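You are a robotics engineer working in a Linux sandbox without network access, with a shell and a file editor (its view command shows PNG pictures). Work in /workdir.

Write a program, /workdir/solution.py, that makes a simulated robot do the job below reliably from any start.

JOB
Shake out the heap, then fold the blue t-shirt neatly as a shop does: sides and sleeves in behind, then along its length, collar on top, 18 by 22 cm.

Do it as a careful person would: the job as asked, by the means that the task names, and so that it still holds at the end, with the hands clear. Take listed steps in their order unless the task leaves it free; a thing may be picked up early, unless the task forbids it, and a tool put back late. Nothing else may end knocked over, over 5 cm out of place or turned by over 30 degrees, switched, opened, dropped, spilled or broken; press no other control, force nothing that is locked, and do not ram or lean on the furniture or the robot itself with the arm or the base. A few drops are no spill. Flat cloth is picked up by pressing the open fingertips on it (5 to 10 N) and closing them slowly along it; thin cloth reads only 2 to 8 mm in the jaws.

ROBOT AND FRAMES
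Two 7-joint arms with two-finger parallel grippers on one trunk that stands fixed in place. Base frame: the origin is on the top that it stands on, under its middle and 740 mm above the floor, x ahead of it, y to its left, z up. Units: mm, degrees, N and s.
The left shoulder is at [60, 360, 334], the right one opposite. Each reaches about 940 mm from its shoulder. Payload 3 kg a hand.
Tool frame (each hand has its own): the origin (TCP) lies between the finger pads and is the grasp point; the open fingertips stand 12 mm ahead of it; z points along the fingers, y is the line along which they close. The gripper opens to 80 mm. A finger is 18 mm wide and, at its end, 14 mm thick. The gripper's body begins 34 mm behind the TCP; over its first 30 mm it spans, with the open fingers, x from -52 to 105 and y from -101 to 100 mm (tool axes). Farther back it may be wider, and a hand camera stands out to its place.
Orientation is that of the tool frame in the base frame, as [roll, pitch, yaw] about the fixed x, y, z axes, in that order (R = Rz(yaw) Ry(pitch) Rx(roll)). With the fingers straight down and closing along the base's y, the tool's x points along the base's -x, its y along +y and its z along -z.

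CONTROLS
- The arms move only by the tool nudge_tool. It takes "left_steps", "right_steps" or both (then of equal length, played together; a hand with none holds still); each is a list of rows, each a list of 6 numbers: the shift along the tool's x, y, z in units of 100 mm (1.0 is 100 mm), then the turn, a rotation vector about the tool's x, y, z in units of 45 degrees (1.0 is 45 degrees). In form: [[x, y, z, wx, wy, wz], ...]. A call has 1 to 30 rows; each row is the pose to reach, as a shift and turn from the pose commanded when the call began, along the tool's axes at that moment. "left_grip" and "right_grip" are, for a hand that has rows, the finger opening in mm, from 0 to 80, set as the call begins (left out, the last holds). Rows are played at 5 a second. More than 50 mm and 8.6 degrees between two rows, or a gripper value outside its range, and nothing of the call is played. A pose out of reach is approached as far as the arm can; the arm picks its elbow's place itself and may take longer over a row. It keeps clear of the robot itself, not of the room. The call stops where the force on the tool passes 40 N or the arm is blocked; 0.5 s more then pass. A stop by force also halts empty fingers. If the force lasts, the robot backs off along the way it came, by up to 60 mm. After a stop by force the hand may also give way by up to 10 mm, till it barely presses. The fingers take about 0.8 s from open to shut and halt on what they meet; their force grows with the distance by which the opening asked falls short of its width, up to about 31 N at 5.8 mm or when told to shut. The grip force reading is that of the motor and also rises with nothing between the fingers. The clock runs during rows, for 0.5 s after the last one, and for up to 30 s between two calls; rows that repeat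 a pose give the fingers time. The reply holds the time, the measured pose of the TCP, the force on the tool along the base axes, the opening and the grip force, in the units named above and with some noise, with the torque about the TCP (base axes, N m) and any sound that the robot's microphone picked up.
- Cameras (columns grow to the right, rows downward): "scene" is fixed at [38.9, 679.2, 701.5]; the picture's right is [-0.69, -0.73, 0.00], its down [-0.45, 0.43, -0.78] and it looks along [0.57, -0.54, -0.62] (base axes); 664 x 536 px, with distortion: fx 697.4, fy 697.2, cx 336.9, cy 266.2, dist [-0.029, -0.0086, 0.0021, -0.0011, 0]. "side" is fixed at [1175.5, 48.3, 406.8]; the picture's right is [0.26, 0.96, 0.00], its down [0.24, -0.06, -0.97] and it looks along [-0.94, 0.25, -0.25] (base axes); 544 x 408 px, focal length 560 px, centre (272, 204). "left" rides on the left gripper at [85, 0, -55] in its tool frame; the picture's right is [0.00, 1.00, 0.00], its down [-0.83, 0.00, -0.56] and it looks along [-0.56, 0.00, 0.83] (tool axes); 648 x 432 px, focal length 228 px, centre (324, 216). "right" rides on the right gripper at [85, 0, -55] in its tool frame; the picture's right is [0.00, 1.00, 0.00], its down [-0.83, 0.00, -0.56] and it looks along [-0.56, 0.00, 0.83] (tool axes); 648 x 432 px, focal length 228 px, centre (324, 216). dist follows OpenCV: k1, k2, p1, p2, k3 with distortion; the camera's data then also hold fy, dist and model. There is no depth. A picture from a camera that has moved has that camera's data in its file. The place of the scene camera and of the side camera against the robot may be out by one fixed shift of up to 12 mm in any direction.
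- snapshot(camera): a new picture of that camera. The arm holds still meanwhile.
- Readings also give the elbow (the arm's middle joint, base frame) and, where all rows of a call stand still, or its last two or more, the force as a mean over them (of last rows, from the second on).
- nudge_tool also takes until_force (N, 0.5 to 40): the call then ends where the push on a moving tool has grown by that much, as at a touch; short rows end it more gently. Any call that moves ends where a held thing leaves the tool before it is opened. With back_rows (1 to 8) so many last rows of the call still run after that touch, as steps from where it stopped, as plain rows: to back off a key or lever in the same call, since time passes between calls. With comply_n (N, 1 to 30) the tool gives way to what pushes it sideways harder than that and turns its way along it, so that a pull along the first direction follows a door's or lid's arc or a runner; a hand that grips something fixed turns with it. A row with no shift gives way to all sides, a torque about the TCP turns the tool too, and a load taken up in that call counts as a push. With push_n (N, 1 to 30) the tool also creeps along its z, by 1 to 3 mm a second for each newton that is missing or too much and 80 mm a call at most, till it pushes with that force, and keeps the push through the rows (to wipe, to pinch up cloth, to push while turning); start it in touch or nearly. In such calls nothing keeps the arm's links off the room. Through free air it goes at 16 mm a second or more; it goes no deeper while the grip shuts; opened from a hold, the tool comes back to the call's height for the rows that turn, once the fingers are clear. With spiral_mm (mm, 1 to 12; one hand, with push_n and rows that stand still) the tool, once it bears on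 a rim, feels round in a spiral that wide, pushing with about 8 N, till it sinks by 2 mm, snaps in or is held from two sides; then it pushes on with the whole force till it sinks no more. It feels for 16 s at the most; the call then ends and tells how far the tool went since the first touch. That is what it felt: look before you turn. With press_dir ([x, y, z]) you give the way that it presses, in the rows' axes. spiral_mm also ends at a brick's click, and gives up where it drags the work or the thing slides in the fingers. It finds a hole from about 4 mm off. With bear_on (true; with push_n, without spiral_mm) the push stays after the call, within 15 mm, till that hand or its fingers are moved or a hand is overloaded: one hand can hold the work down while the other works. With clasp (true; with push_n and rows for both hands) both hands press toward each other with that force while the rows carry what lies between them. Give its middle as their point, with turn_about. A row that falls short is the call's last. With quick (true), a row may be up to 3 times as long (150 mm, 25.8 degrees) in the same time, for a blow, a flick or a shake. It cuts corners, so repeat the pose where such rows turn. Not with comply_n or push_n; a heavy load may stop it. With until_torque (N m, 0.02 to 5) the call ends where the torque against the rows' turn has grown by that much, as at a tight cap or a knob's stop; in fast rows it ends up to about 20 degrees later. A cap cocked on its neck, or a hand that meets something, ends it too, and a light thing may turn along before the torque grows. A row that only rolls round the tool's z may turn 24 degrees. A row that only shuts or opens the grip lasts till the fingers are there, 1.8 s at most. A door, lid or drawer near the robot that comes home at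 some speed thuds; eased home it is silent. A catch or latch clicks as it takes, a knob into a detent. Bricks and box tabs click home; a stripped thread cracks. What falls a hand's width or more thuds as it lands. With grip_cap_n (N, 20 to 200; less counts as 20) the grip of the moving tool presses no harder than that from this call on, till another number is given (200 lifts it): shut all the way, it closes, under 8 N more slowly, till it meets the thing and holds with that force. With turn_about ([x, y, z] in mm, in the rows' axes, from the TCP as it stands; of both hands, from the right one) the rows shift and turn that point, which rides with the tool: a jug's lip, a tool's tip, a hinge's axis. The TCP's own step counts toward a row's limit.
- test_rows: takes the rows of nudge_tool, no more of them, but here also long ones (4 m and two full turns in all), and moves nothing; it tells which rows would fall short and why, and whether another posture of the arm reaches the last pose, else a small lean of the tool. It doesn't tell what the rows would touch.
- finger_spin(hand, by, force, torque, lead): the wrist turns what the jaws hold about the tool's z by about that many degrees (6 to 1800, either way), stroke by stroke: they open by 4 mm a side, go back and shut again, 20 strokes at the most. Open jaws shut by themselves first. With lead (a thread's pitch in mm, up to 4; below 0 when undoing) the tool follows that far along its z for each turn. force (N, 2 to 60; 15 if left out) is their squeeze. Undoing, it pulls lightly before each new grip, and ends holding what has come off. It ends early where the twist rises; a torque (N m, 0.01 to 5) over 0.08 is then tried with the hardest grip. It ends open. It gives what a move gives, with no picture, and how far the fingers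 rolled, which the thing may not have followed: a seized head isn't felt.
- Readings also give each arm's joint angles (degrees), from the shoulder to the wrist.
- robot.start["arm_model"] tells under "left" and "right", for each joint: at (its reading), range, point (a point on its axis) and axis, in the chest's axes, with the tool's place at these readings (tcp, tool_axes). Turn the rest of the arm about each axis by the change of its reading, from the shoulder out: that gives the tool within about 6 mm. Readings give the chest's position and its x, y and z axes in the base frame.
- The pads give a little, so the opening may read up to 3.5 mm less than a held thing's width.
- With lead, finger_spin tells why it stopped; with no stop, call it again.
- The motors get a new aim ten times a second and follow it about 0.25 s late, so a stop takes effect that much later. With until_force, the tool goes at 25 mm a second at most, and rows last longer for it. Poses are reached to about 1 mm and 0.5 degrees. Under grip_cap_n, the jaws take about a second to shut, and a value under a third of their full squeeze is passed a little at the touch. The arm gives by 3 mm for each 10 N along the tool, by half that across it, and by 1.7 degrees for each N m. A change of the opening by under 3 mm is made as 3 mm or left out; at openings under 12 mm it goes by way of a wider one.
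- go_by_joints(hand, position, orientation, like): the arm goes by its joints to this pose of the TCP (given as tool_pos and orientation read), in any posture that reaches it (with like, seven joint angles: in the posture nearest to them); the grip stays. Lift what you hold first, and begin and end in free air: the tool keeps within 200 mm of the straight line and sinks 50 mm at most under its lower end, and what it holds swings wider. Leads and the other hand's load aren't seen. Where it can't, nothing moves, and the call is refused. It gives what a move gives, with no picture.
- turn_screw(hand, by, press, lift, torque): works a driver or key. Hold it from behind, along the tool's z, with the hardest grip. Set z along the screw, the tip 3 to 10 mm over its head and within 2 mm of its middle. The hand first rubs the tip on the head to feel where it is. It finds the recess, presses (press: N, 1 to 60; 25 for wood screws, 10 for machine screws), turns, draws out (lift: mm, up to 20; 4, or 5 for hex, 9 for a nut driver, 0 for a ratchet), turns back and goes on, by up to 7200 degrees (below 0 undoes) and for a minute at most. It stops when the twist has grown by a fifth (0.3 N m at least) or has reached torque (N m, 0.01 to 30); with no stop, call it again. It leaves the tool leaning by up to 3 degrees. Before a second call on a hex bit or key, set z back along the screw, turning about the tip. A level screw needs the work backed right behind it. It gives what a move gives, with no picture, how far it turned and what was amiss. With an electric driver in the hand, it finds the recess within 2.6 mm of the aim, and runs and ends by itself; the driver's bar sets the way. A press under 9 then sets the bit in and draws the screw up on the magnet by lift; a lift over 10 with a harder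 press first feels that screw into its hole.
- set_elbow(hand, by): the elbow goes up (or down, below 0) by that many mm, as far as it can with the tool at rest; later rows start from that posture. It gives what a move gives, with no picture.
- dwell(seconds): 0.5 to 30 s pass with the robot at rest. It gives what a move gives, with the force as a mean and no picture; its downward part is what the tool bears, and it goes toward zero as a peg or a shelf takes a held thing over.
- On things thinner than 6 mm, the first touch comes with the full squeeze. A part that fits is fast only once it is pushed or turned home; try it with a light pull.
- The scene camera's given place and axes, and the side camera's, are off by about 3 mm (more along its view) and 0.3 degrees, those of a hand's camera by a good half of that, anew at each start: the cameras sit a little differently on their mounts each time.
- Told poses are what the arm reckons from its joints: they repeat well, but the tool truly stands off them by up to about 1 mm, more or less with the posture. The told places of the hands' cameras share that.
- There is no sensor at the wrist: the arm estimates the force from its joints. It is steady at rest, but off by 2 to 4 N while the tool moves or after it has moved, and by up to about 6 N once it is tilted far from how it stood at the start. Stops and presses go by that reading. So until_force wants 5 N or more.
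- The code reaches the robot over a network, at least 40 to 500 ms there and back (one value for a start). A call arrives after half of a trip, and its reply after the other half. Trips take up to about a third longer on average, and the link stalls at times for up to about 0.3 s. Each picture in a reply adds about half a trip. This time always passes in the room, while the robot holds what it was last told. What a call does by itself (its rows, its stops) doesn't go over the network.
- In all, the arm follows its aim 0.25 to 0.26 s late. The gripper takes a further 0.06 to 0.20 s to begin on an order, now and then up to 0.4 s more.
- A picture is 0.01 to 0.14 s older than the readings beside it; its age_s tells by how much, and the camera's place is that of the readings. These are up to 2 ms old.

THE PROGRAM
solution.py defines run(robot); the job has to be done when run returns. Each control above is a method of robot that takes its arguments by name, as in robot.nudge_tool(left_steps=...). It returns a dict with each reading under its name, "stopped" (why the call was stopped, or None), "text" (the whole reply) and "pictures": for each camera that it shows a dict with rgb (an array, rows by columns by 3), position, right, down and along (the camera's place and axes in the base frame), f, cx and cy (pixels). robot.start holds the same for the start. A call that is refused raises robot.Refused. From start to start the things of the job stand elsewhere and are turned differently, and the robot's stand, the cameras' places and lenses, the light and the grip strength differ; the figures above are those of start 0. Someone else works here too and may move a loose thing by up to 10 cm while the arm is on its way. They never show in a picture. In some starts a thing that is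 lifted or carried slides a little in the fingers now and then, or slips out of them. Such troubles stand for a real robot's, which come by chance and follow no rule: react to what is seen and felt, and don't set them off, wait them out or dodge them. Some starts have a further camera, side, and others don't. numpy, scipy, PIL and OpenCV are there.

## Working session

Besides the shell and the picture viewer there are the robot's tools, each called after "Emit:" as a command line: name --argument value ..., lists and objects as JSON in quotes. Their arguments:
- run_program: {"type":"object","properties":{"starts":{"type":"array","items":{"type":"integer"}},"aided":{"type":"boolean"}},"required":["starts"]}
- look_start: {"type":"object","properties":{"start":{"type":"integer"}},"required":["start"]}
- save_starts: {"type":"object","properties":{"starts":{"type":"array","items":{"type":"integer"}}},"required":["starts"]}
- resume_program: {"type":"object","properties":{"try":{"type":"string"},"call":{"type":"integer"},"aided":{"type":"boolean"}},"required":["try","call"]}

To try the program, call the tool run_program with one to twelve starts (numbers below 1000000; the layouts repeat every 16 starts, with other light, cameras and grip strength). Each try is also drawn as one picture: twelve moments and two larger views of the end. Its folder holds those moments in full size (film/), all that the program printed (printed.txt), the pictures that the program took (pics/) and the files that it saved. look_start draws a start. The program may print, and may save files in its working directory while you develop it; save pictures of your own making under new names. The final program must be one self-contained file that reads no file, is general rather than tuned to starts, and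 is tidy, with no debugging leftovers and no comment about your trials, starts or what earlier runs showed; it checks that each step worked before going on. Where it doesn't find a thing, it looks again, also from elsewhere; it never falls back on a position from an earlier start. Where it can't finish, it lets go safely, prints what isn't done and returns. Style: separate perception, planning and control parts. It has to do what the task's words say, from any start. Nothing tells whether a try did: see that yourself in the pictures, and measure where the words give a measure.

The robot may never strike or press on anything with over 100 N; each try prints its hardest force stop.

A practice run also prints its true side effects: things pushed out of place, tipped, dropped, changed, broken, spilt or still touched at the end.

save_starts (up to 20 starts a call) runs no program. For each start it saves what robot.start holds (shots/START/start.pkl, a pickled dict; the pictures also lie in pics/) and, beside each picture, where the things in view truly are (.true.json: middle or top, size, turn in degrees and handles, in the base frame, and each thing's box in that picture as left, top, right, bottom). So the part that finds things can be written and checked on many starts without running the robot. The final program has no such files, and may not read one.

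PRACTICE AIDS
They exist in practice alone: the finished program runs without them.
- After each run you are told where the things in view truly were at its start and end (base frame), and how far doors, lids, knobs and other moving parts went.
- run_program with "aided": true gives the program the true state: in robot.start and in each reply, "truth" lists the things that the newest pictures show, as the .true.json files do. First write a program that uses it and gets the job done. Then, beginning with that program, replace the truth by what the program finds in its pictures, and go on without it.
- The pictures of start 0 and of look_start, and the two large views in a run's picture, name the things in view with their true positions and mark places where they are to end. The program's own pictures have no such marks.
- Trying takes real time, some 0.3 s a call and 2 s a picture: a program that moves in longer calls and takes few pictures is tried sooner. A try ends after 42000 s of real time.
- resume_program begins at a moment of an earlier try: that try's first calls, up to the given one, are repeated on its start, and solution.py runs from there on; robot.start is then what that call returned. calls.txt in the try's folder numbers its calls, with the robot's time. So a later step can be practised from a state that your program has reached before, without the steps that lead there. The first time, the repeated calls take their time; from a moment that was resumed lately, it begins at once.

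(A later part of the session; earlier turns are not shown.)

```bash
cd /workdir/dev; cat p3_arm.py p4_plan.py
```

```text
# ---------------------------------------------------------------- planning: the arms

SHOULDERS = np.array([[60.0, 360.0, 334.0], [60.0, -360.0, 334.0]])
UPPER_ARM, FOREARM, WRIST_OFFSET, HAND_LENGTH = 326.6, 392.8, 88.0, 207.0
ARM_RADII = np.array([65, 65, 55, 55, 60, 55, 50, 32, 32, 32, 24, 30.0])
TRUNK = np.array([[0, 0, 30, 55], [25, 0, 100, 45], [-40, 0, 220, 25], [-65, 0, 340, 25], [-100, 0, 480, 25]]
                 + [[60, y, z, 75] for y in (-360, 360) for z in (40, 140, 240, 334)], float)
FINGERS_DOWN = np.diag([-1.0, 1.0, -1.0])
PARKED = np.array([[350, 430, 430, 0, 0, 0], [350, -430, 430, 0, 0, 0]], float)
LEANS = np.array([(turn, tilt, 0) for turn in (0, -1, 1) for tilt in (0, -12, -24, 12)] + [(0, -36, 0)]
                 + [(0, tilt, roll) for tilt in (0, -20, 12) for roll in (-18, 18)], float)
LEAN_COST = np.abs(LEANS) @ [10, 0.4, 0.8]
LEAN_CHANGE = norm((LEANS[:, None] - LEANS) * [20, 1, 1])
TASTES = np.random.default_rng(0).normal(size=(12, 2, len(LEANS))) * np.linspace(0, 5, 12)[:, None, None] ** 0.5 * 11
ASKEW = (LEANS[:, 1] < -30) | (LEANS[:, 2] != 0)  # no good for a pinch
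HOVER, CLEAR = 150.0, 90.0  # tool heights before and just after the work on the cloth
MIDDLE = np.array([410.0, 0.0])  # both arms work well around here
AMPLE = 25.0  # more slack than this is no better


def tool_axes(poses):
    angles = poses[..., [5, 4, 3]].reshape(-1, 3) * [1, -1, 1]
    axes = Rotation.from_euler("xyz", angles, degrees=True).as_matrix() @ FINGERS_DOWN
    return axes.reshape(poses.shape[:-1] + (3, 3))


def unwound(hand, point, yaw):
    """This yaw, counted within the range that the wrist has over this point."""
    middle = heading(point - SHOULDERS[hand]) - 45 * SIDE[hand]
    return middle + wrap(yaw - middle)


def gap(a, a_radii, b, b_radii):
    """The least distance between two sets of balls."""
    squares = dot(a, a)[..., :, None] + dot(b, b)[..., None, :] - 2 * a @ b.swapaxes(-1, -2)
    return (np.sqrt(np.abs(squares)) - a_radii[:, None] - b_radii).min((-1, -2))


def posture(hand, poses):
    """Balls that cover the arm, elbow up, and its slack: how far it is from its nearest limit."""
    shoulder, point = SHOULDERS[hand], poses[..., :3]
    x, y, z = np.moveaxis(tool_axes(poses), -1, 0)
    head = point - HAND_LENGTH * z
    ahead = unit((head - shoulder) * [1, 1, 0])
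    forearm = np.zeros_like(ahead)
    for _ in range(3):
        lean = forearm + 0.8 * ahead
        out = unit(lean - dot(lean, z)[..., None] * z)
        wrist = head - WRIST_OFFSET * out
        span, line = norm(wrist - shoulder), unit(wrist - shoulder)
        base = np.clip(span, 200.0, 715.0)[..., None]
        foot = (UPPER_ARM ** 2 - FOREARM ** 2 + base ** 2) / (2 * base)
        rise = unit(UP - line[..., 2:] * line)
        elbow = shoulder + foot * line + np.sqrt(UPPER_ARM ** 2 - foot ** 2) * rise
        limb = unit(wrist - elbow)
        forearm = unit(limb - 0.215 * np.cross(np.cross(line, rise), limb))
    bend = np.degrees(np.arctan2(dot(forearm, out), dot(forearm, z)))
    turned = poses[..., 3] - heading(point - shoulder)
    twist = SIDE[hand] * (turned + wrap(np.degrees(np.arctan2(-dot(out, y), -dot(out, x))) - turned))
    palm = point - 66 * z
    balls = np.stack([(shoulder + elbow) / 2, elbow, (2 * elbow + wrist) / 3, (elbow + 2 * wrist) / 3, wrist, head,
                      point - 130 * z, palm, palm + 72 * y, palm - 72 * y, point + 88 * x - 57 * z, point - 15 * z], -2)
    trunk = gap(balls[..., 3:, :], ARM_RADII[3:], TRUNK[:, :3], TRUNK[:, 3])
    twist_left = np.minimum(155 - np.abs(twist + 42), 172 - np.abs(SIDE[hand] * turned + 45))
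    return balls, np.min([span - 225, 710 - span, 2 * (bend + 33), 2 * twist_left, trunk - 15], 0)


def stance_slack(left, right):
    """The slack of both arms together, which includes the room between them."""
    (left_balls, left_slack), (right_balls, right_slack) = posture(0, left), posture(1, right)
    room = gap(left_balls, ARM_RADII, right_balls, ARM_RADII) - 25
    return np.minimum(np.minimum(left_slack, right_slack), room)


def divide(path, step, turn=8.0):
    """The stances after a path's first, filled in so that none is far from the one before."""
    rows = []
    for a, b in zip(path[:-1], path[1:]):
        count = max(norm((b - a)[:, :3]).max() / step, norm((b - a)[:, 3:]).max() / turn, 1)
        rows.extend(np.linspace(a, b, int(np.ceil(count)) + 1)[1:])
    return np.array(rows)


def routes(start, goal):
    """Ways through free air, best first: straight, one hand after the other, or round by the sides."""
    ways = {}
    for via in ([], [PARKED], [np.array([PARKED[0], start[1]]), PARKED], [np.array([start[0], PARKED[1]]), PARKED]):
        last = via[-1] if via else start
        for middle in ([], [np.array([goal[0], last[1]])], [np.array([last[0], goal[1]])]):
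            stances = np.array([start, *via, *middle, goal])
            way = stances[1:][np.diff(stances, axis=0).any((1, 2))] if (start != goal).any() else stances[-1:]
            rows = divide([start, *way], 40.0)
            lack = np.minimum(stance_slack(rows[:, 0], rows[:, 1]) - 15, 0)
            ways[way.tobytes()] = (lack.min() + 0.2 * lack.sum() - 0.1 * len(rows), way)
    return [way for _, way in sorted(ways.values(), key=lambda entry: -entry[0])]


@dataclass
class Track:
    """What one hand does with the cloth, from the pinch to the release."""
    points: np.ndarray
    closing: np.ndarray  # heading of the line along which the fingers close, at each point
    freedom: float  # by how much that heading may be missed
    inward: np.ndarray  # into the cloth at the pinch
    heaped: bool = False  # the hand camera should stay off the cloth


@dataclass
class Place:
    """Where the shirt is to be laid."""
    frame: Frame
    centre: np.ndarray
    merit: float
    usable: bool = None  # known once the next steps have been rehearsed there


@dataclass
class Plan:
    path: np.ndarray  # hover, pinch, the way with the cloth, two stances of retreat
    inward: dict  # for each hand that pinches
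    slack: float
    merit: float
    place: Place = None


def choices(hand, track, count, retreat):
    """The poses in which a hand could follow a track, by half-turn, waypoint and lean."""
    poses = np.zeros((2, count, len(LEANS), 6))
    if track is None:
        return poses + PARKED[hand]
    points, closing = np.pad(track.points, ((1, 2), (0, 0)), "edge"), np.pad(track.closing, (1, 2), "edge")
    points[[0, -2, -1], 2] = HOVER, CLEAR, HOVER
    points[-1, :2] += retreat
    first = unwound(hand, points[0], closing[0] + np.array([-90.0, 90.0]))
    poses[..., :3] = points[:, None]
    poses[..., 3] = np.add.outer(first, closing - closing[0])[..., None] + track.freedom * LEANS[:, 0]
    poses[..., 4:] = LEANS[:, 1:]
    return poses


def cheapest_leans(costs, stiffness):
    """The series of lean pairs with the least sum of costs[waypoint, left, right] and changes."""
    totals = [costs[0]]
    for cost, weight in zip(costs[1:], stiffness):
        half = (totals[-1][:, None, :] + weight * LEAN_CHANGE[:, :, None]).min(0)
        totals.append((half[:, :, None] + weight * LEAN_CHANGE).min(1) + cost)
    leans = [np.unravel_index(totals[-1].argmin(), costs[0].shape)]
    for total, weight in zip(totals[-2::-1], stiffness[::-1]):
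        total = total + weight * np.add.outer(*LEAN_CHANGE[list(leans[-1])])
        leans.append(np.unravel_index(total.argmin(), total.shape))
    return np.array(leans[::-1]).T


def best_first(plans):
    return sorted((plan for plan in plans if plan.slack > -30), key=lambda plan: -plan.merit)


def assign(first, second=None, variety=5):
    """The ways to give one or two tracks to the hands, best first; variety adds ones that lean otherwise."""
    plans = {}
    low = np.r_[False, first.points[:, 2] < 50, True, False]
    steps = np.arange(len(low))
    stiffness = np.where(low[1:] & low[:-1], 3.0, 0.6)
    home = MIDDLE - np.mean([track.points[-1, :2] for track in (first, second) if track], 0)
    retreat = unit(home) * min(norm(home), 70.0)
    for tracks in ((first, second), (second, first)):
        left, right = (choices(hand, tracks[hand], len(steps), retreat) for hand in BOTH)
        slack = stance_slack(left[:, None, :, :, None], right[None, :, :, None, :])
        lack = np.maximum(AMPLE - slack, 0)
        costs = 2 * lack + lack ** 2 / 30 + np.add.outer(LEAN_COST, LEAN_COST)
        costs[:, :, 1, ASKEW] = costs[:, :, 1, :, ASKEW] = 1e6
        inward = {hand: tracks[hand].inward for hand in BOTH if tracks[hand]}
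        for i, j, taste in np.ndindex(2, 2, variety):
            a, b = cheapest_leans(costs[i, j] + np.add.outer(*TASTES[taste]), stiffness)
            path = np.stack([left[i, steps, a], right[j, steps, b]], 1)
            effort = 0.03 * np.abs(path[0, :, 3]).sum() + 0.02 * norm(path[1, :, :3] - SHOULDERS)[list(inward)].sum()
            effort += sum(25 * dot(tool_axes(path[1, hand])[:2, 0], inward[hand]) + 25
                          for hand in inward if tracks[hand].heaped)
            cost = costs[i, j, steps, a, b]
            plans[path.tobytes()] = Plan(path, inward, slack[i, j, steps, a, b].min(),
                                         -(cost.max() + cost.mean()) / 2 - effort)
    return best_first(plans.values())


# ---------------------------------------------------------------- planning: the cloth

TOUCH = 27.0  # tool height from which the fingers feel their way down
INSET = 13.0  # of a pinch from the cloth's edge
HEM_PINCH, SLEEVE_PINCH = 16.0, 335.0  # where along the shirt a side is taken
HEM_GRIP = HEM_WIDTH - 38
SPREAD_GRIP = 460.0
CORNER_INSET = 10.0  # of a shoulder pinch from the folded edge
COLLAR_SHORT = 56.0  # the hands stop this far before the hem; the collar then unrolls over it
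SIDE_WIPE, COLLAR_WIPE = 58.0, 80.0
ROLL_LIFT = 70.0  # the collar end is rolled over this low, so that the sleeves cannot drop out
RISE = 5  # waypoints from the pinch up to where the shirt hangs
FLAT_SHIRT = np.array([(u, side * v) for side in (1, -1) for u, v in
                       ((0, 0), (0, 80), (0, 160), (130, 160), (260, 205), (350, 220), (405, 165), (440, 60))], float)
HALF_OPEN_SHIRT = np.array([(u, side * v) for side in (1, -1) for u, v in
                            ((0, 0), (0, 240), (140, 180), (280, 165), (290, 0))], float)


def look_stance(spot):
    """Both cameras look down on this spot, or as near to it as the arms reach."""
    for share in np.linspace(0, 1, 21):
        x, y = spot + share * (MIDDLE - spot)
        stance = np.array([[max(x + 50, 340), y + 150 * side, 520, 0, -18, 0] for side in SIDE])
        if stance_slack(*stance) > 15:
            break
    return stance


def survey_stance(x):
    return np.array([[x, 200 * side, 620, 0, -14, 0] for side in SIDE], float)


def arc(start, shift, end_height, lift, freedom, wipe):
    """Turn a piece of cloth over along a half ellipse, flattened at this lift; then wipe on, level."""
    angles = np.radians(np.arange(0, 181, 30))
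    ground = np.vstack([start + np.outer(1 - np.cos(angles), shift) / 2, start + shift + wipe * unit(shift)])
    heights = np.linspace(TOUCH, end_height, len(angles)) + np.minimum(0.4 * norm(shift) * np.sin(angles), lift)
    points = np.column_stack([ground, np.append(heights, end_height)])
    return Track(points, np.full(len(points), heading(shift)), freedom, unit(shift))


def side_track(frame, side, u, reach):
    """Fold in the edge that reaches out this far at u; the cloth gathered in the pinch shortens the way."""
    overhang = reach - FOLDED_WIDTH / 2
    gathered = np.interp(u, (100, 300), (24, 37))
    travel = 2 * np.interp(overhang, (0, 25, 55, 200), (0, 20, 55 - gathered, 200 - gathered))
    return arc(frame.to_base([u, side * (reach - INSET)]), -side * travel * frame.across, 30.0, 100.0, 20.0, SIDE_WIPE)


def side_tracks(shape, side):
    """For the hem's corner and for the sleeve: a track for whatever still stands out there on this side."""
    limit = FOLDED_WIDTH / 2 + 14
    beyond = shape.points[side * shape.points[:, 1] > limit]
    tracks = []
    for part, aim in ((beyond[beyond[:, 0] < 200], HEM_PINCH), (beyond[beyond[:, 0] >= 200], SLEEVE_PINCH)):
        if len(part) > 2:
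            reach = side * part[:, 1]
            whole_flap = reach.max() > FOLDED_WIDTH / 2 + 47
            u = max(part[(reach - 0.5 * whole_flap * np.abs(part[:, 0] - aim)).argmax(), 0], HEM_PINCH)
            tracks.append(side_track(shape.frame, side, u, max(shape.edge(u, side), limit)))
    return tracks


def plan_side(tracks):
    """With both hands at once if that can be done, else the longer track alone."""
    longer = max(tracks, key=lambda track: norm(track.points[-1] - track.points[0]))
    return assign(*tracks) + (assign(longer) if len(tracks) > 1 else [])


def length_tracks(frame, u, lines, wipe):
    """Carry the shoulders over to the middle of the hem: taut on the way, eased for the release."""
    tracks = []
    for v, side in zip(lines, SIDE):
        track = arc(frame.to_base([u, v]), (COLLAR_SHORT - u) * frame.along, 42.0, ROLL_LIFT, 15.0, wipe)
        centring = -np.mean(lines) * np.minimum(np.arange(len(track.points)) / 2, 1)
        track.points[:, :2] += np.outer(centring + side * np.array([0, 5, 10, 10, 10, 8, 4, 4]), frame.across)
        tracks.append(track)
    return tracks


def plan_length(shape):
    """Both shoulders are taken at the very corners, so that the folded edges stay where they are."""
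    lines = [side * (shape.edge(shape.length - 45, side) - CORNER_INSET) for side in SIDE]
    u = np.mean([max(shape.end(v, 1), shape.length - 25) for v in lines]) - INSET
    for wipe in (COLLAR_WIPE, COLLAR_WIPE / 3):
        yield from assign(*length_tracks(shape.frame, u, lines, wipe), 12)[:35]


def plan_stroke(frame):
    """Stroke the collar flat, toward the hem, with one wide open hand."""
    points = np.array([np.append(frame.to_base([u, 0]), z) for u, z in ((115, 60), (85, 44), (30, 38), (-45, 32))])
    return assign(Track(points, np.full(len(points), heading(frame.across)), 15.0, -frame.along))


def fold_plans(frame, variety=1):
    """The plans for each of the three folds of a shirt that lies flat here, the hardest first."""
    yield assign(*length_tracks(frame, SHIRT_LENGTH - 32, (76, -76), COLLAR_WIPE), variety)
    for side in SIDE:
        yield assign(side_track(frame, side, HEM_PINCH, HEM_WIDTH / 2),
                     side_track(frame, side, SLEEVE_PINCH, SLEEVE_SPAN / 2), variety)


def fold_merit(frame):
    """How well the arms could fold a shirt that lies flat here; zero at best."""
    slack = min(max((plan.slack for plan in plans), default=-40.0) for plans in fold_plans(frame))
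    return 3 * min(slack - 15, 0)


def find_places(table, footprint, next_merit=lambda frame: 0.0):
    """For each direction, the best place on the table to lay this footprint for the next steps."""
    grid = np.stack(np.meshgrid(np.arange(250, 500, 8.0), np.arange(-200, 201, 40.0)), -1)
    middle = np.array([footprint[:, 0].max() / 2, 0.0])
    places = []
    for angle in heading(table.frame.along) + np.arange(0, 360, 22.5):
        points = grid[..., None, :] + Frame(np.zeros(2), direction(angle)).to_base(footprint - middle)
        margins = np.minimum(table.margin(points), foot_clearance(points) - 15).min(-1)
        merits = 2 * np.minimum(margins - 8, 0) - norm(grid - MIDDLE) / 12
        best = Place(None, None, -150.0)
        for line in np.argsort(-merits.max(-1)):
            centre, merit = grid[line, merits[line].argmax()], merits[line].max()
            if merit > best.merit + 3 and margins[line].max() > -15:
                frame = Frame(centre - middle[0] * direction(angle), direction(angle))
                best = max(best, Place(frame, centre, merit + next_merit(frame)), key=lambda place: place.merit)
        if best.frame:
            places.append(best)
    return sorted(places, key=lambda place: -place.merit)


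@dataclass
class Pinch:
    point: np.ndarray
    closing: float
    inward: np.ndarray
    heaped: bool


def lay_tracks(pinches, frame, width, drop, hang_height, closing, freedom):
    """Lift by two pinches, hang the shirt over its far end's place and draw it out toward u = 0.

    The first pinch ends at +v. In the air the fingers close at the given angle to the held edge.
    """
    edge = pinches[0].point - pinches[1].point
    turn = wrap(heading(frame.across) - heading(edge))
    share = np.r_[0, np.linspace(0, 1, RISE)]
    lifts = np.r_[TOUCH, np.linspace(80, hang_height, RISE)]
    centre = (pinches[0].point + pinches[1].point) / 2
    centres = centre + np.outer(share, frame.to_base([drop, 0]) - centre)
    descent = np.array([(drop, hang_height), *np.linspace((drop - 20, hang_height - 165), (60, 60), 4), (15, TOUCH)])
    tracks = []
    for pinch, side in zip(pinches, SIDE):
        rising = centres + side * norm(edge) / 2 * direction(heading(edge) + turn * share)
        sinking = frame.to_base([(u, side * width / 2) for u in descent[:, 0]])
        points = np.vstack([np.column_stack([rising, lifts]), np.column_stack([sinking, descent[:, 1]])])
        twist = turn + wrap(heading(edge) + closing - pinch.closing, 180.0)
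        closings = pinch.closing + twist * np.r_[share, np.ones(len(descent))]
        tracks.append(Track(points, closings, freedom, pinch.inward, pinch.heaped))
    return tracks


def plan_lay(places, orders, make_tracks, variety):
    """The plans for laying the shirt at these places with the pinches in these orders, best first."""
    plans = []
    for place, pinches in product(places, orders):
        turn = abs(wrap(heading(place.frame.across) - heading(pinches[0].point - pinches[1].point)))
        for plan in assign(*make_tracks(pinches, place.frame), variety) if turn < 140 else []:
            plan.merit += place.merit - turn / 10
            plan.place = place
            plans.append(plan)
    return best_first(plans)


def plan_hem_lay(hem_frame, corners, places, variety=2):
    """Lay the shirt flat by the corners of its hem, the same side up as it lies now."""
    def make_tracks(pinches, frame):
        return lay_tracks(pinches, frame, HEM_GRIP, SHIRT_LENGTH, 560.0, 0.0, 20.0)

    inwards = [hem_frame.along - side * hem_frame.across for side in SIDE]
    order = [Pinch(corner + INSET * inward, heading(hem_frame.across), unit(inward), False)
             for corner, inward in zip(corners, inwards)]
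    return plan_lay(places, [order], make_tracks, variety)


def corner_pinch(corner):
    return Pinch(corner.point + INSET * corner.inward, heading(corner.inward) + 90, corner.inward, True)


def corner_pairs(corners, last_held):
    """Pairs of corners to open the shirt by, best first: far apart, sharp, plain and not just tried."""
    pairs = []
    for pair in combinations(corners, 2):
        points = np.array([corner.point for corner in pair])
        distance = norm(points[0] - points[1])
        merit = min(distance, 450) + sum(min(corner.turn, 100) - 120 * corner.striped for corner in pair)
        if near(points, last_held):
            merit -= 400
        if distance > 150:
            pairs.append((merit, pair))
    return [pair for _, pair in sorted(pairs, key=lambda entry: -entry[0])]


def plan_spread(sight, corners, places):
    """Open the shirt by two corners; if it is plain to see which side is up, the front goes down."""
    def make_tracks(pinches, frame):
        width = max(norm(pinches[0].point - pinches[1].point), SPREAD_GRIP)
        return lay_tracks(pinches, frame, width, 290.0, 450.0, 90.0, 30.0)

    first, second = (corner_pinch(corner) for corner in corners)
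    if dot(left_of(first.point - second.point), sight.centre - first.point) > 0:
        first, second = second, first
    orders = {"back": [(first, second)], "front": [(second, first)], None: [(first, second), (second, first)]}
    return plan_lay(places, orders[sight.face()], make_tracks, 2)


def plan_drag(corners):
    """Draw one of these corners toward the middle, where both hands reach it."""
    plans = []
    for corner in corners:
        pinch = corner_pinch(corner)
        way = unit(MIDDLE - pinch.point)
        ground = pinch.point + np.outer([0, 0.1, 0.9, 1], 150 * unit(way - 0.7 * corner.inward))
        points = np.column_stack([ground, [TOUCH, 50, 50, 30]])
        for plan in assign(Track(points, np.full(4, pinch.closing), 30.0, pinch.inward, True)):
            plan.merit -= 100 * dot(way, corner.inward)
            plans.append(plan)
    return best_first(plans)
```

```bash
cd /workdir/dev; cat p5_ctl.py
```

```text
# ---------------------------------------------------------------- control

RAISE = np.array([0.0, 0.0, 1.0, 0.0, 0.0, 0.0])
PINCH_OPENING, RELEASE_OPENING, LOOSE_OPENING, STROKE_OPENING = 40, 32, 16, 70
PRESS = 8.0  # newtons on the open fingertips
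TAUT = 5.5  # newtons of pull in stretched cloth
ROWS_PER_CALL = 22  # these turn a hand by less than half a turn


class Setback(Exception):
    """A step went wrong; the hands let go and the next look tells how to go on."""


def width_of(stance):
    return norm(stance[0, :2] - stance[1, :2])


def with_width(path, width):
    """The same stances with the hands this far apart."""
    path = np.array(path)
    middle = path[..., :2].mean(-2, keepdims=True)
    path[..., :2] = middle + unit(path[..., :2] - middle) * width / 2
    return path


def turn_vectors(matrices):
    """Rotation vectors for a series of turns from rest; they run on past half a turn."""
    quats = np.vstack([[0, 0, 0, 1], Rotation.from_matrix(matrices).as_quat()])
    quats = quats[1:] * np.where(dot(quats[1:], quats[:-1]) < 0, -1, 1).cumprod()[:, None]
    return unit(quats[:, :3]) * np.degrees(2 * np.arctan2(norm(quats[:, :3]), quats[:, 3]))[:, None]


class Arms:
    def __init__(self, robot):
        self.robot = robot
        self.readings = robot.start

    def stance(self):
        poses = []
        for hand in BOTH:
            point = np.array(self.readings[NAME[hand] + "_tool_pos"], float)
            axes = Rotation.from_euler("xyz", self.readings[NAME[hand] + "_orientation"], degrees=True).as_matrix()
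            roll, pitch, yaw = Rotation.from_matrix(axes @ FINGERS_DOWN).as_euler("xyz", degrees=True)
            poses.append([*point, unwound(hand, point, yaw), -pitch, roll])
        return np.array(poses)

    def opening(self, hand):
        return self.readings[NAME[hand] + "_finger_gap"]

    def hold(self, hands):
        """Is there cloth between the shut fingers of all these hands?"""
        return all(1.0 < self.opening(hand) < LOOSE_OPENING - 2 for hand in hands)

    def picture(self, hand):
        return self.robot.snapshot(camera=NAME[hand])["pictures"][NAME[hand]]

    def steps(self, rows, hands):
        """Stances as the robot takes them: shifts and turns along the tools' present axes."""
        now, rows, steps = self.stance(), np.array(rows), {}
        for hand in hands:
            axes = tool_axes(now[hand])
            shifts = (rows[:, hand, :3] - now[hand, :3]) @ axes / 100
            turns = turn_vectors(axes.T @ tool_axes(rows[:, hand])) / 45
            steps[NAME[hand] + "_steps"] = np.hstack([shifts, turns]).tolist()
        return steps

    def first_short(self, path):
        """Ask the robot which of these stances the arms would first fall short of, if any; nothing moves."""
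        legs = [divide(leg, 1000.0, 80.0) for leg in zip([self.stance(), *path], path)]
        rows = np.concatenate(legs)[:30]
        strides = np.diff([self.stance(), *rows], axis=0)
        allowed = (norm(strides[..., :3]).max(1).cumsum() < 3900) & (norm(strides[..., 3:]).max(1).cumsum() < 700)
        short = re.findall(r"fall short: row (\d+)", self.robot.test_rows(**self.steps(rows[allowed], BOTH))["text"])
        return np.searchsorted(np.cumsum([len(leg) for leg in legs]), min(map(int, short))) if short else None

    def rehearse(self, plans, tries=20):
        """The first of these plans that the arms can get to, follow and come away from; or None."""
        for plan in islice(plans, tries):
            core = [plan.path[1] - 14 * RAISE, *plan.path[2:]]
            ways, backs = routes(self.stance(), plan.path[0])[:4], routes(plan.path[-1], PARKED)[:4]
            while ways and backs:
                short = self.first_short([*ways[0], *core, *backs[0]])
                if short is None:
                    return plan
                if 0 <= short - len(ways[0]) < len(core):
                    break
                (ways if short < len(ways[0]) else backs).pop(0)
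        return None

    def nudge(self, rows, hands, opening=None, **options):
        """Play stances in one call; returns why it was stopped, or None."""
        if opening is not None:
            options.update({NAME[hand] + "_grip": opening for hand in hands})
        self.readings = self.robot.nudge_tool(**self.steps(rows, hands), **options)
        return self.readings["stopped"]

    def move(self, path, hands=BOTH, step=44.0, opening=None):
        """Go through these stances. A row that falls short ends its call; a few such rows are passed over."""
        rows, misses = list(path), 0
        while rows:
            rows = list(divide([self.stance(), *rows], step))
            part = np.array(rows[:ROWS_PER_CALL])
            stopped = self.nudge(part, hands, opening)
            if stopped and "blocked" not in stopped:
                raise Setback(stopped)
            off = (part - self.stance())[:, list(hands)]
            errors = np.maximum(norm(off[..., :3]), np.abs(wrap(off[..., 3:])).max(-1)).max(1)
            reached = len(part) - 1
            if errors[-1] >= 12:
                reached, misses = errors.argmin(), misses + 1
                if misses > 5 or errors[reached] > 30:
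                    raise Setback("an arm fell short of its aim")
                self.raise_elbows()
            rows = rows[reached + 1:]

    def raise_elbows(self):
        """The elbows wander as the arms work; the plans count on them being up."""
        for hand in BOTH:
            sag = posture(hand, self.stance()[hand])[0][1, 2] - self.readings[NAME[hand] + "_elbow"][2]
            if sag > 10:
                with suppress(self.robot.Refused):
                    self.readings = self.robot.set_elbow(hand=NAME[hand], by=float(sag))

    def park_by_joints(self):
        for hand in (0, 1, 0):
            try:
                self.readings = self.robot.go_by_joints(
                    hand=NAME[hand], position=PARKED[hand, :3].tolist(), orientation=[180.0, 0.0, 180.0],
                    like=list(self.robot.start[NAME[hand] + "_joint angles"]))
            except self.robot.Refused:
                continue

    def travel(self, goal, opening=None):
        """Take the empty hands to a stance; arms that find no way there are parked first."""
        for _ in range(3):
            way = next((way for way in routes(self.stance(), goal) if self.first_short(way) is None), None)
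            if way is not None:
                with suppress(Setback):
                    return self.move(way, opening=opening)
            self.park_by_joints()
        raise Setback("the arms find no way")

    def pictures_from(self, stance):
        self.travel(stance)
        self.raise_elbows()
        return [self.picture(hand) for hand in BOTH]

    def pinch(self, stance, inward):
        """Press the open fingertips on the cloth and close them; a hand that misses tries farther in."""
        stance, hands = stance.copy(), list(inward)
        for _ in range(4):
            self.move([stance + height * RAISE for height in (30, 15, 0)], hands, opening=PINCH_OPENING)
            self.nudge([self.stance()] * 4, hands, push_n=PRESS)
            self.nudge([self.stance()], hands, opening=0, push_n=PRESS)
            self.nudge([self.stance() + 4 * RAISE] * 2, hands, opening=0)
            hands = [hand for hand in hands if not self.hold([hand])]
            if not hands:
                return
            for hand in hands:
                stance[hand, :2] += 7 * inward[hand]
        raise Setback("the fingers caught no cloth")

    def carry(self, path, hands, step=44.0):
        """Move with the cloth; if one hand loses it, the other still takes it to the path's end."""
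        try:
            self.move(path, hands, step)
        except Setback:
            if self.hold(hands):
                raise
            nearest = norm((path - self.stance())[:, hands, :3]).sum(1).argmin()
            self.move(path[min(nearest + 1, len(path) - 1):], hands, step)

    def stretch(self, goal):
        """Draw the hands apart to this stance, or till the cloth between them is nearly taut."""
        if width_of(goal) < width_of(self.stance()) + 10:
            self.carry(goal[None], BOTH)
        elif self.nudge(divide([self.stance(), goal], 20.0), BOTH, until_force=TAUT):
            self.carry(with_width([self.stance()], width_of(self.stance()) - 25), BOTH)

    def shake(self):
        stance = self.stance()
        self.nudge([stance - depth * RAISE for depth in (105, 0, 105, 0, 70, 70, 70, 70)], BOTH, quick=True)

    def release(self, hands, opening=RELEASE_OPENING):
        """Open the fingers; tells whether they held the cloth till then."""
        held = self.hold(hands)
        self.nudge([self.stance()], hands, opening=opening)
        return held

    def withdraw(self, path, hands):
        """Come away from the cloth as a path's last two stances do, from where the hands really are."""
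        away = path[-2:].copy()
        away[..., :2] += self.stance()[:, :2] - path[-3, :, :2]
        try:
            self.move(away, hands)
        except Setback:
            self.let_go()

    def let_go(self):
        """From any state: set down what is held, open the fingers and rise clear of the table."""
        shut = [hand for hand in BOTH if self.opening(hand) < RELEASE_OPENING - 5]
        if shut:
            self.shift_to_height(np.minimum(self.stance()[:, 2], 60))
            self.release(shut)
        self.shift_to_height(np.maximum(self.stance()[:, 2], HOVER))

    def shift_to_height(self, heights):
        """Straight up or down if the arms can, else with a step toward the middle or away from the shoulders."""
        stance = self.stance()
        if np.abs(stance[:, 2] - heights).max() < 10:
            return
        shifts = [0.0, 100 * unit(MIDDLE - stance[:, :2].mean(0)), 70 * unit((stance[:, :3] - SHOULDERS)[:, :2])]
        goals = [np.column_stack([stance[:, :2] + shift, heights, stance[:, 3:]]) for shift in shifts]
        with suppress(Setback):
            self.move([next((goal for goal in goals if self.first_short([goal]) is None), goals[0])])
```

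```bash
cd /workdir/dev; cat p6_job.py; cat shim.py inject.py
```

```text
# ---------------------------------------------------------------- the job

SEARCH_SPOTS = np.array([[400, 0], [400, 290], [400, -290], [280, 0], [500, 0]], float)
ROUNDS, OPENING_STEPS = 4, 14


class Unfinished(Exception):
    """The job cannot be taken any further."""


class Job:
    def __init__(self, arms):
        self.arms = arms
        self.spot = MIDDLE  # where the shirt is expected
        self.doubted = None  # the last sight that a close view did not bear out
        self.drags = 0  # corners drawn since the shirt was last shaken
        self.flat_places = self.half_open_places = None
        self.place = self.last_held = None  # where the shirt was last laid, and where it was let go

    def do(self):
        self.survey()
        faults = []
        for _ in range(ROUNDS):
            try:
                shape = self.open_out()
                shape = self.fold_sides(shape)
                faults = self.fold_length(shape)
            except Setback as setback:
                faults = [str(setback)]
                self.arms.let_go()
            if not faults:
                return
            print("Not right yet:", ", ".join(faults))
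        raise Unfinished(", ".join(faults))

    def survey(self):
        for x in (430, 370, 490):
            pictures = self.arms.pictures_from(survey_stance(x))
            table, sight = find_table(pictures), find_shirt(pictures)
            if sight:
                self.spot = sight.centre
            if table:
                self.flat_places = find_places(table, FLAT_SHIRT, fold_merit)
                self.half_open_places = find_places(table, HALF_OPEN_SHIRT)
            if self.flat_places and self.half_open_places:
                return
        raise Unfinished("no room to spread the shirt was found on the table")

    def look(self, height=CLOTH_HEIGHT):
        """Find the shirt and see it from straight above."""
        spots = [self.spot, *SEARCH_SPOTS]
        for _ in range(8):
            stance = look_stance(spots.pop(0))
            sight = find_shirt(self.arms.pictures_from(stance), height)
            if sight:
                self.spot = sight.centre
                if norm(look_stance(sight.centre) - stance).max() < 65:
                    return sight
                spots.insert(0, sight.centre)
            if not spots:
                break
        raise Unfinished("the shirt was not found")

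    def check_unmoved(self, plan, sight):
        """From just over the pinches; skipped if two looks in a row found the shirt in the same place."""
        doubted, self.doubted = self.doubted, None
        if doubted and same_place(doubted, sight):
            return
        if not all(still_there(self.arms.picture(hand), sight, plan.path[1, hand, :2]) for hand in plan.inward):
            self.doubted = sight
            raise Setback("the shirt may have been moved")

    def handle(self, plan, sight, work):
        """Pinch as planned, do the work, which ends with the release, and rise. Tells whether it went well."""
        hands = list(plan.inward)
        try:
            self.arms.travel(plan.path[0], PINCH_OPENING)
            self.check_unmoved(plan, sight)
            self.arms.pinch(plan.path[1], plan.inward)
            if not work(plan.path[2:-2], hands):
                raise Setback("the cloth slipped out of the fingers")
            self.arms.withdraw(plan.path, hands)
            return True
        except Setback as setback:
            print("Setback:", setback)
            self.arms.let_go()
            return False

    def carry_over(self, plan, sight):
        def work(path, hands):
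            self.arms.carry(path, hands, step=25.0)
            return self.arms.release(hands)

        return self.handle(plan, sight, work)

    def carry_over_and_wipe(self, plan, sight):
        """The end that was pinched stands up in a curl; the opening fingers push it over, flat."""
        def work(path, hands):
            self.arms.carry(path[:-1], hands, step=25.0)
            held = self.arms.release(hands, LOOSE_OPENING)
            with suppress(Setback):
                self.arms.move(path[-1:], hands, step=12.0, opening=RELEASE_OPENING)
            return held

        return self.handle(plan, sight, work)

    def shake_and_lay(self, plan, sight):
        def work(path, hands):
            self.arms.carry(path[:RISE], hands)
            if self.arms.hold(hands):
                self.arms.stretch(path[RISE])
                self.arms.shake()
            self.place, self.spot = plan.place, plan.place.centre
            self.arms.carry(with_width(path[RISE + 1:], width_of(self.arms.stance())), hands)
            self.last_held = self.arms.stance()[:, :2]
            return self.arms.release(hands)

        return self.handle(plan, sight, work)

    def can_fold_at(self, place):
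        if place.usable is None:
            place.usable = all(self.arms.rehearse(plans, 5) for plans in fold_plans(place.frame, 3))
        return place.usable

    def choose_hem_lay(self, hem):
        """Lay the shirt where the arms can make all three folds, or else wherever it fits."""
        plans = plan_hem_lay(hem.frame, hem.corners, self.flat_places)
        if any(self.can_fold_at(place) for place in self.flat_places):
            plans = (plan for plan in plans if self.can_fold_at(plan.place))
        plan = self.arms.rehearse(plans)
        if not plan and self.place:
            self.place.merit -= 60
        return plan

    def loosen(self, sight, hem):
        """Shake the shirt out by two corners (its sleeves, if the hem is known), or get it ready for that."""
        corners = [corner for corner in sight.corners if not (hem and near([corner.point], hem.corners))]
        for pair in corner_pairs(corners, None if hem else self.last_held)[:6]:
            plan = self.arms.rehearse(plan_spread(sight, pair, self.half_open_places))
            if plan:
                print("Shaking the shirt out by two corners")
                self.drags *= not self.shake_and_lay(plan, sight)
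                return
            plan = self.arms.rehearse(plan_drag(pair)) if self.drags < 2 else None
            if plan:
                print("Drawing a corner within reach of both hands")
                self.drags += self.carry_over(plan, sight)
                return
        plan = self.arms.rehearse(plan_drag(sight.rim()))
        if not plan:
            raise Unfinished("the shirt is out of reach")
        print("Drawing the heap apart")
        self.carry_over(plan, sight)

    def open_out(self):
        """Shake the shirt out until it lies flat on its front."""
        shaken, hem_lays = False, 0
        for _ in range(OPENING_STEPS):
            sight = self.look()
            hem = find_hem(sight, self.last_held if shaken else None)
            if hem and shaken:
                shape = Shape(sight, hem.frame.along)
                faults = flat_faults(shape)
                if not faults:
                    return shape
                print("Not flat yet:", ", ".join(faults))
            plan = self.choose_hem_lay(hem) if hem and not hem.face_up and hem_lays < 2 else None
            if plan:
                print("Shaking the shirt out by its hem")
                shaken = self.shake_and_lay(plan, sight)
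                hem_lays += shaken
            else:
                shaken, hem_lays = False, 0
                self.loosen(sight, hem)
        raise Unfinished("the shirt could not be laid flat")

    def choose_fold(self, plans):
        """A fold that the arms can make; a place that allows none is not used again."""
        plan = self.arms.rehearse(plans, 70)
        if not plan:
            self.place.usable = False
            raise Setback("the fold is out of reach")
        return plan

    def fold_side(self, shape, side):
        """Fold one side and its sleeve in, then tuck in whatever still stands out."""
        guide = (-side, shape.edges(-side))
        for attempt in range(5):
            tracks = side_tracks(shape, side)
            if not tracks:
                return shape
            if attempt == 4:
                break
            print("Folding a side in" if attempt == 0 else "Tucking the side in")
            self.carry_over_and_wipe(self.choose_fold(plan_side(tracks)), shape.sight)
            shape = Shape(self.look(), shape.frame.along, guide)
            if abs(shape.length - SHIRT_LENGTH) > 35 or np.abs(shape.edges(-side) - guide[1]).max() > 20:
                raise Setback("the shirt is out of shape")
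        raise Setback("a side does not stay folded")

    def fold_sides(self, shape):
        shape = self.fold_side(shape, 1)
        shape = Shape(shape.sight, shape.frame.along, (1, FOLDED_WIDTH / 2))
        return self.fold_side(shape, -1)

    def smooth_collar(self, shape):
        plan = self.arms.rehearse(plan_stroke(shape.frame))
        if not plan:
            return
        print("Smoothing the collar")
        hands = list(plan.inward)
        try:
            self.arms.travel(plan.path[0], STROKE_OPENING)
            self.arms.move(plan.path[1:2], hands)
            self.arms.move(plan.path[2:-2], hands, step=12.0)
            self.arms.withdraw(plan.path, hands)
        except Setback:
            self.arms.let_go()

    def fold_length(self, shape):
        """Fold the collar end over the hem; returns what is wrong with the package."""
        shape = Shape(shape.sight, shape.frame.along)
        for _ in range(3):
            print("Folding the collar end over")
            plan = self.choose_fold(plan_length(shape))
            self.spot = shape.frame.to_base([FOLDED_LENGTH / 2, 0])
            self.carry_over_and_wipe(plan, shape.sight)
            shape = Shape(self.look(PACKAGE_HEIGHT), shape.frame.along)
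            if shape.length < SHIRT_LENGTH - 35:
                self.smooth_collar(shape)
                shape = Shape(self.look(PACKAGE_HEIGHT), shape.frame.along)
                break
        print("The shirt measures %.0f by %.0f mm" % package_size(shape))
        return package_faults(shape)


def run(robot):
    arms = Arms(robot)
    try:
        Job(arms).do()
        print("The shirt is folded")
    except (Unfinished, Setback, robot.Refused) as reason:
        print("The shirt is not folded as asked:", reason)
    finally:
        arms.let_go()


import time as _time, os as _os, re as _re, pickle as _pk
_run = run
def _log(*a):
    with open('log.txt','a') as f: _print(*a,file=f)
_print = print
def print(*a):
    _print(*a); _log('##',*a)
class _Spy:
    def __init__(s,robot): s.r=robot; s.start=robot.start; s.Refused=robot.Refused; s.n=0; s.rec=[]; s.tests=[]; s.T={}
    def __getattr__(s,name):
        def call(**k):
            try: r=getattr(s.r,name)(**k)
            except s.Refused as e:
                _log('REFUSED',name,e); raise
            s.n+=1; s.rec.append((name,k,{a:v for a,v in r.items() if a!='pictures'}))
            if name=='test_rows':
                m=_re.search(r'^(\w)\w+ hand.*?\(row (\d+): ([^;(]*)',r['text'])
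                s.tests.append('ok' if not m else m.group(1)+m.group(2)+':'+m.group(3).replace('the arm would meet the ','').replace(' at its end ','').replace(' ','_')[:14]); return r
            if s.tests: _log('   tests',*s.tests); s.tests=[]
            I=lambda v: '' if v is None else str(np.round(v).astype(int).tolist()).replace(' ','')
            T=s.T=(r.get('truth') or [s.T])[0]
            if name=='snapshot': return r
            opt={a:(len(v) if a.endswith('steps') else v) for a,v in k.items()}
            opt=' '.join(f"{a.replace('left_','l').replace('right_','r').replace('steps','')}={v}" for a,v in opt.items())
            a=Arms(s); a.readings=r; S=a.stance()
            st=[f"{h[0].upper()}{I(S[i])} F{I(r[h+'_ft_force'])} g{r[h+'_finger_gap']}" for i,h in enumerate(NAME)]
            extra=' '.join(f'{a}: {v}' for a,v in r.items() if 'short' in a)
            _log(s.n,f"t{r.get('clock')} w{round(_time.time()%100000)}",opt,*st,'STOP '+r['stopped'] if r.get('stopped') else '',extra,'|',I(T.get('own_corners')),I(T.get('neck')),T.get('lies_open'),T.get('top_z'))
            return r
        return call
START=int((_re.findall(r'start(\d+)',_os.getcwd()) or [0])[-1])
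ROUNDS, OPENING_STEPS = 1, 6
def run(robot):
    spy=_Spy(robot)
    try: _run(spy)
    finally:
        _log('END',spy.T); _pk.dump(spy.rec,open('rec.pkl','wb'))
ROUNDS, OPENING_STEPS = 2, 9
_SLIP={123:('Folding the collar end over',0,0.4),118:('Shaking the shirt out by its hem',1,0.4),119:('Folding a side in',0,0.5),124:('Shaking the shirt out by two corners',0,0.8)}.get(START)
_state={'msg':'','n':0,'done':False}
_p0=print
def print(*a):
    _state['msg']=a[0]; _state['n']=0; _p0(*a)
_nudge=Arms.nudge
def _slipping(self,rows,hands,opening=None,**o):
    if _SLIP and not _state['done'] and _state['msg']==_SLIP[0] and not o and opening is None and len(rows)>8 and self.hold(hands):
        _state['n']+=1
        if _state['n']>_SLIP[1]:
            _state['done']=True; _log('## INJECT slip')
            _nudge(self,rows[:int(len(rows)*_SLIP[2])],hands)
            _nudge(self,[self.stance()]*2,[hands[0]],opening=40)
            _nudge(self,[self.stance()+25*RAISE]*2,[hands[0]])
            _nudge(self,[self.stance()]*2,[hands[0]],opening=0)
            return 'the held thing left the tool'
    return _nudge(self,rows,hands,opening,**o)
Arms.nudge=_slipping
if START in (115,121):
    _pf=package_faults; _first=[True]
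    def package_faults(shape):
        if _first: _first.pop(); return ['INJECT refold']
        return _pf(shape)
```

```bash
cd /workdir; ls; ls dev; cat dev/ed.py dev/pk.py dev/packs.py dev/sides.py dev/strips.py dev/looks.py; ls tries 2>/dev/null | tail -30
```

```text
dev
pics
runs
shots
solution.py
start0
v
base.py
base2.py
build.sh
chk.py
draw.py
e1.py
e2.py
e3.py
e4.py
e5.py
e6.py
ed.py
fake.py
fake2.py
fin.py
hems.py
inject.py
kin.py
lastfold.py
looks.py
necks.py
old12
old8
p1_head.py
p2_perc.py
p3_arm.py
p4_plan.py
p5_ctl.py
p6_job.py
packs.py
pk.py
pl.py
r10.py
r9.py
replay.py
res.py
shim.py
show.py
sidefold.py
sides.py
snaps.py
spikes.py
strips.py
t1.py
t2.py
t3.py
t4.py
t5.py
t6.py
tabs.pkl
tips.py
viz.py
widths.py
def sub(f,a,b):
    s=open(f).read(); assert s.count(a)==1,(f,a,s.count(a)); open(f,'w').write(s.replace(a,b))
def between(f,a,b,new):
    s=open(f).read(); i=s.index(a); j=s.index(b,i) if b else len(s); open(f,'w').write(s[:i]+new+s[j:])
import sys; sys.path.insert(0,'/workdir/dev')
from packs import *
ims=[]; res=0.8
for a in sys.argv[2:]:
    s,k=(a.split(':')+['-1'])[:2]
    d=f'../runs/{sys.argv[1]}_start{s}'; P,sh=package(d,int(k))
    U,V=np.meshgrid(np.arange(-35,265,res),np.arange(-150,150,res),indexing='ij')
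    q=sh.frame.to_base(np.stack([U,V],-1)); u,v=project(P[0],np.dstack([q,np.full(U.shape,22.)]))
    im=cv2.remap(P[0]['rgb'],u.astype('f4'),v.astype('f4'),cv2.INTER_CUBIC)[:,:,::-1].copy()
    ims.append(label(im,a+' %dx%d '%package_size(sh)+(truth(d) if k=='-1' else '')))
cv2.imwrite('../v/a.png',grid(ims,4))
"""python packs.py dir... : final package in its own axes, with the truth's size"""
import sys
from looks import *
def package(d,k=-1):
    L=looks(d); P=L[k][1]; S=find_shirt(P,15)
    (cx,cy),(w,h),a=cv2.minAreaRect(S.outline.astype('f4'))
    best=None
    for i in range(4):
        sh=Shape(S,direction(a+90.0*i))
        k=sh.striped(np.arange(sh.length-70,sh.length-15,3),np.arange(-55,56,3))-sh.striped(np.arange(10,60,3),np.arange(-55,56,3))
        if best is None or k>best[0]: best=(k,sh)
    return P,best[1]
def truth(d):
    try:
        T=eval(open(d+'/log.txt').read().split('END ')[-1]); c=np.array(T['corners'])[:,:2]
        return '%dx%d z%d'%(*sorted([norm(c[0]-c[1]),norm(c[1]-c[2])]),T['top_z'])
    except Exception: return ''
if __name__=='__main__':
    ims=[]; res=0.8
    for a in sys.argv[1:]:
        if a=='-s': continue
        d='../runs/'+a; P,sh=package(d)
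        U,V=np.meshgrid(np.arange(-35,265,res),np.arange(-150,150,res),indexing='ij')
        q=sh.frame.to_base(np.stack([U,V],-1)); u,v=project(P[0],np.dstack([q,np.full(U.shape,22.)]))
        im=cv2.remap(P[0]['rgb'],u.astype('f4'),v.astype('f4'),cv2.INTER_CUBIC)[:,:,::-1].copy()
        if '-s' in sys.argv:
            m=sample(sh.sight.stripes,q); im[m]=im[m]*0.7+np.array([0,0,70])
            cv2.polylines(im,[np.round(np.stack([(sh.points[:,1]+150)/res,(sh.points[:,0]+35)/res],-1)).astype(np.int32)],True,(0,255,0),1)
        ims.append(label(im,a+' %dx%d '%package_size(sh)+truth(d))); print(a,package_faults(sh),truth(d))
    cv2.imwrite('../v/a.png',grid(ims,4))
"""python sides.py RUN: the folded edges in the axes of the flat shirt (first round)"""
import sys,re
from looks import *
A=[];B=[]
for d in sorted(glob.glob(f'../runs/{sys.argv[1]}_start*')):
    S=[find_shirt(P) for n,P in looks(d)]
    k=next((i for i in range(1,len(S)-1) if S[i-1].area>122000 and 98000<S[i].area<116000 and S[i+1].area<85000),None)
    if k is None: continue
    q=S[k+1].outline-S[k+1].centre; ax=np.linalg.svd(q,full_matrices=False)[2][0]
    w=lambda a:(lambda s:s.edge(330,1)+s.edge(330,-1)-s.edge(100,1)-s.edge(100,-1))(Shape(S[k-1],a))
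    f=Shape(S[k-1],ax if w(ax)>w(-ax) else -ax); one=Shape(S[k],f.frame.along,(-1,f.edges(-1)))
    us=(30,100,170,240,310,380); e1=[one.edge(u,1) for u in us]
    P=one.frame.from_base(S[k+1].outline); e=lambda u,s:(s*P[np.abs(P[:,0]-u)<4,1]).max()
    e2=[e(u,-1) for u in us]; A.append(e1); B.append(e2); I=lambda v:np.round(v).astype(int)
    print(d[-3:],'reach',I([f.edge(335,1),f.edge(335,-1)]),'first',I(e1),'then',I([e(u,1) for u in us]),'second',I(e2))
print(np.round(np.median(A,0)),np.round(np.std(A,0)),np.round(np.median(B,0)),np.round(np.std(B,0)))
"""python strips.py RUN start:pic ... : outline in shirt axes"""
import sys
from looks import *
ims=[]
import os; res=float(os.environ.get("RES",1.25)); W=int(os.environ.get("W",230))
for a in sys.argv[2:]:
    s,n=a.split(':'); L=dict(looks(f'../runs/{sys.argv[1]}_start{s}')); ks=sorted(L); n=int(n); n=ks[n] if n<0 else n; P=L[n]
    S=find_shirt(P,5); d=S.outline-S.centre; ax=np.linalg.svd(d,full_matrices=False)[2][0]
    if S.area>110000:
        h=find_hem(S); ax=h.frame.along if h else ax
    else:
        def plain(ax):
            sh=Shape(S,ax); return sh.striped(np.arange(30,110,4),np.arange(-80,81,4))-sh.striped(np.arange(sh.length-110,sh.length-30,4),np.arange(-80,81,4))
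        if plain(ax)<plain(-ax): ax=-ax
    sh=Shape(S,ax)
    U,V=np.meshgrid(np.arange(470,-25,-res),np.arange(W,-W,-res),indexing='ij')
    q=sh.frame.to_base(np.stack([U,V],-1)); u,v=project(P[0],np.dstack([q,np.full(U.shape,5.)]))
    im=cv2.remap(P[0]['rgb'],u.astype('f4'),v.astype('f4'),cv2.INTER_LINEAR)[:,:,::-1].copy()
    for vv in (-90,90): cv2.line(im,(int((W-vv)/res),0),(int((W-vv)/res),im.shape[0]),(0,0,255),1)
    for uu in (0,435): cv2.line(im,(0,int((470-uu)/res)),(im.shape[1],int((470-uu)/res)),(0,0,255),1)
    cv2.polylines(im,[np.round(np.stack([(W-sh.points[:,1])/res,(470-sh.points[:,0])/res],-1)).astype(np.int32)],True,(0,255,0),1)
    ims.append(label(im,f'{s}:{n}'))
cv2.imwrite('../v/a.png',grid(ims,int(os.environ.get("N",4))))
"""python looks.py RUN starts res ncols [maxn] : ortho views of the look pictures"""
import sys
from draw import *
exec(open('/tmp/all.py').read())
def looks(d):
    out=[]
    for f in sorted(glob.glob(f'{d}/pics/*_left.png')):
        n=int(os.path.basename(f)[:3]); g=f'{d}/pics/{n+1:03d}_right.png'
        if n and os.path.exists(g):
            p=loadpic(f)
            if 560<p['position'][2]<640: out.append((n,[p,loadpic(g)]))
    return out
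if __name__=='__main__':
    run=sys.argv[1]; res=float(sys.argv[3]); nc=int(sys.argv[4]); sl=eval('np.s_['+(sys.argv[5] if len(sys.argv)>5 else ':')+']'); half=float(sys.argv[6]) if len(sys.argv)>6 else 290
    ims=[]
    for s in sys.argv[2].split(','):
        for n,P in looks(f'../runs/{run}_start{s}')[sl]:
            S=find_shirt(P); c=S.centre if S else MIDDLE
            ims.append(label(draw_sight(P[0],S,res,find_hem(S) if S else None,(c[0]-half,c[0]+half,c[1]-half,c[1]+half)),f'{s}:{n}'))
    cv2.imwrite('../v/a.png',grid(ims,nc))
```

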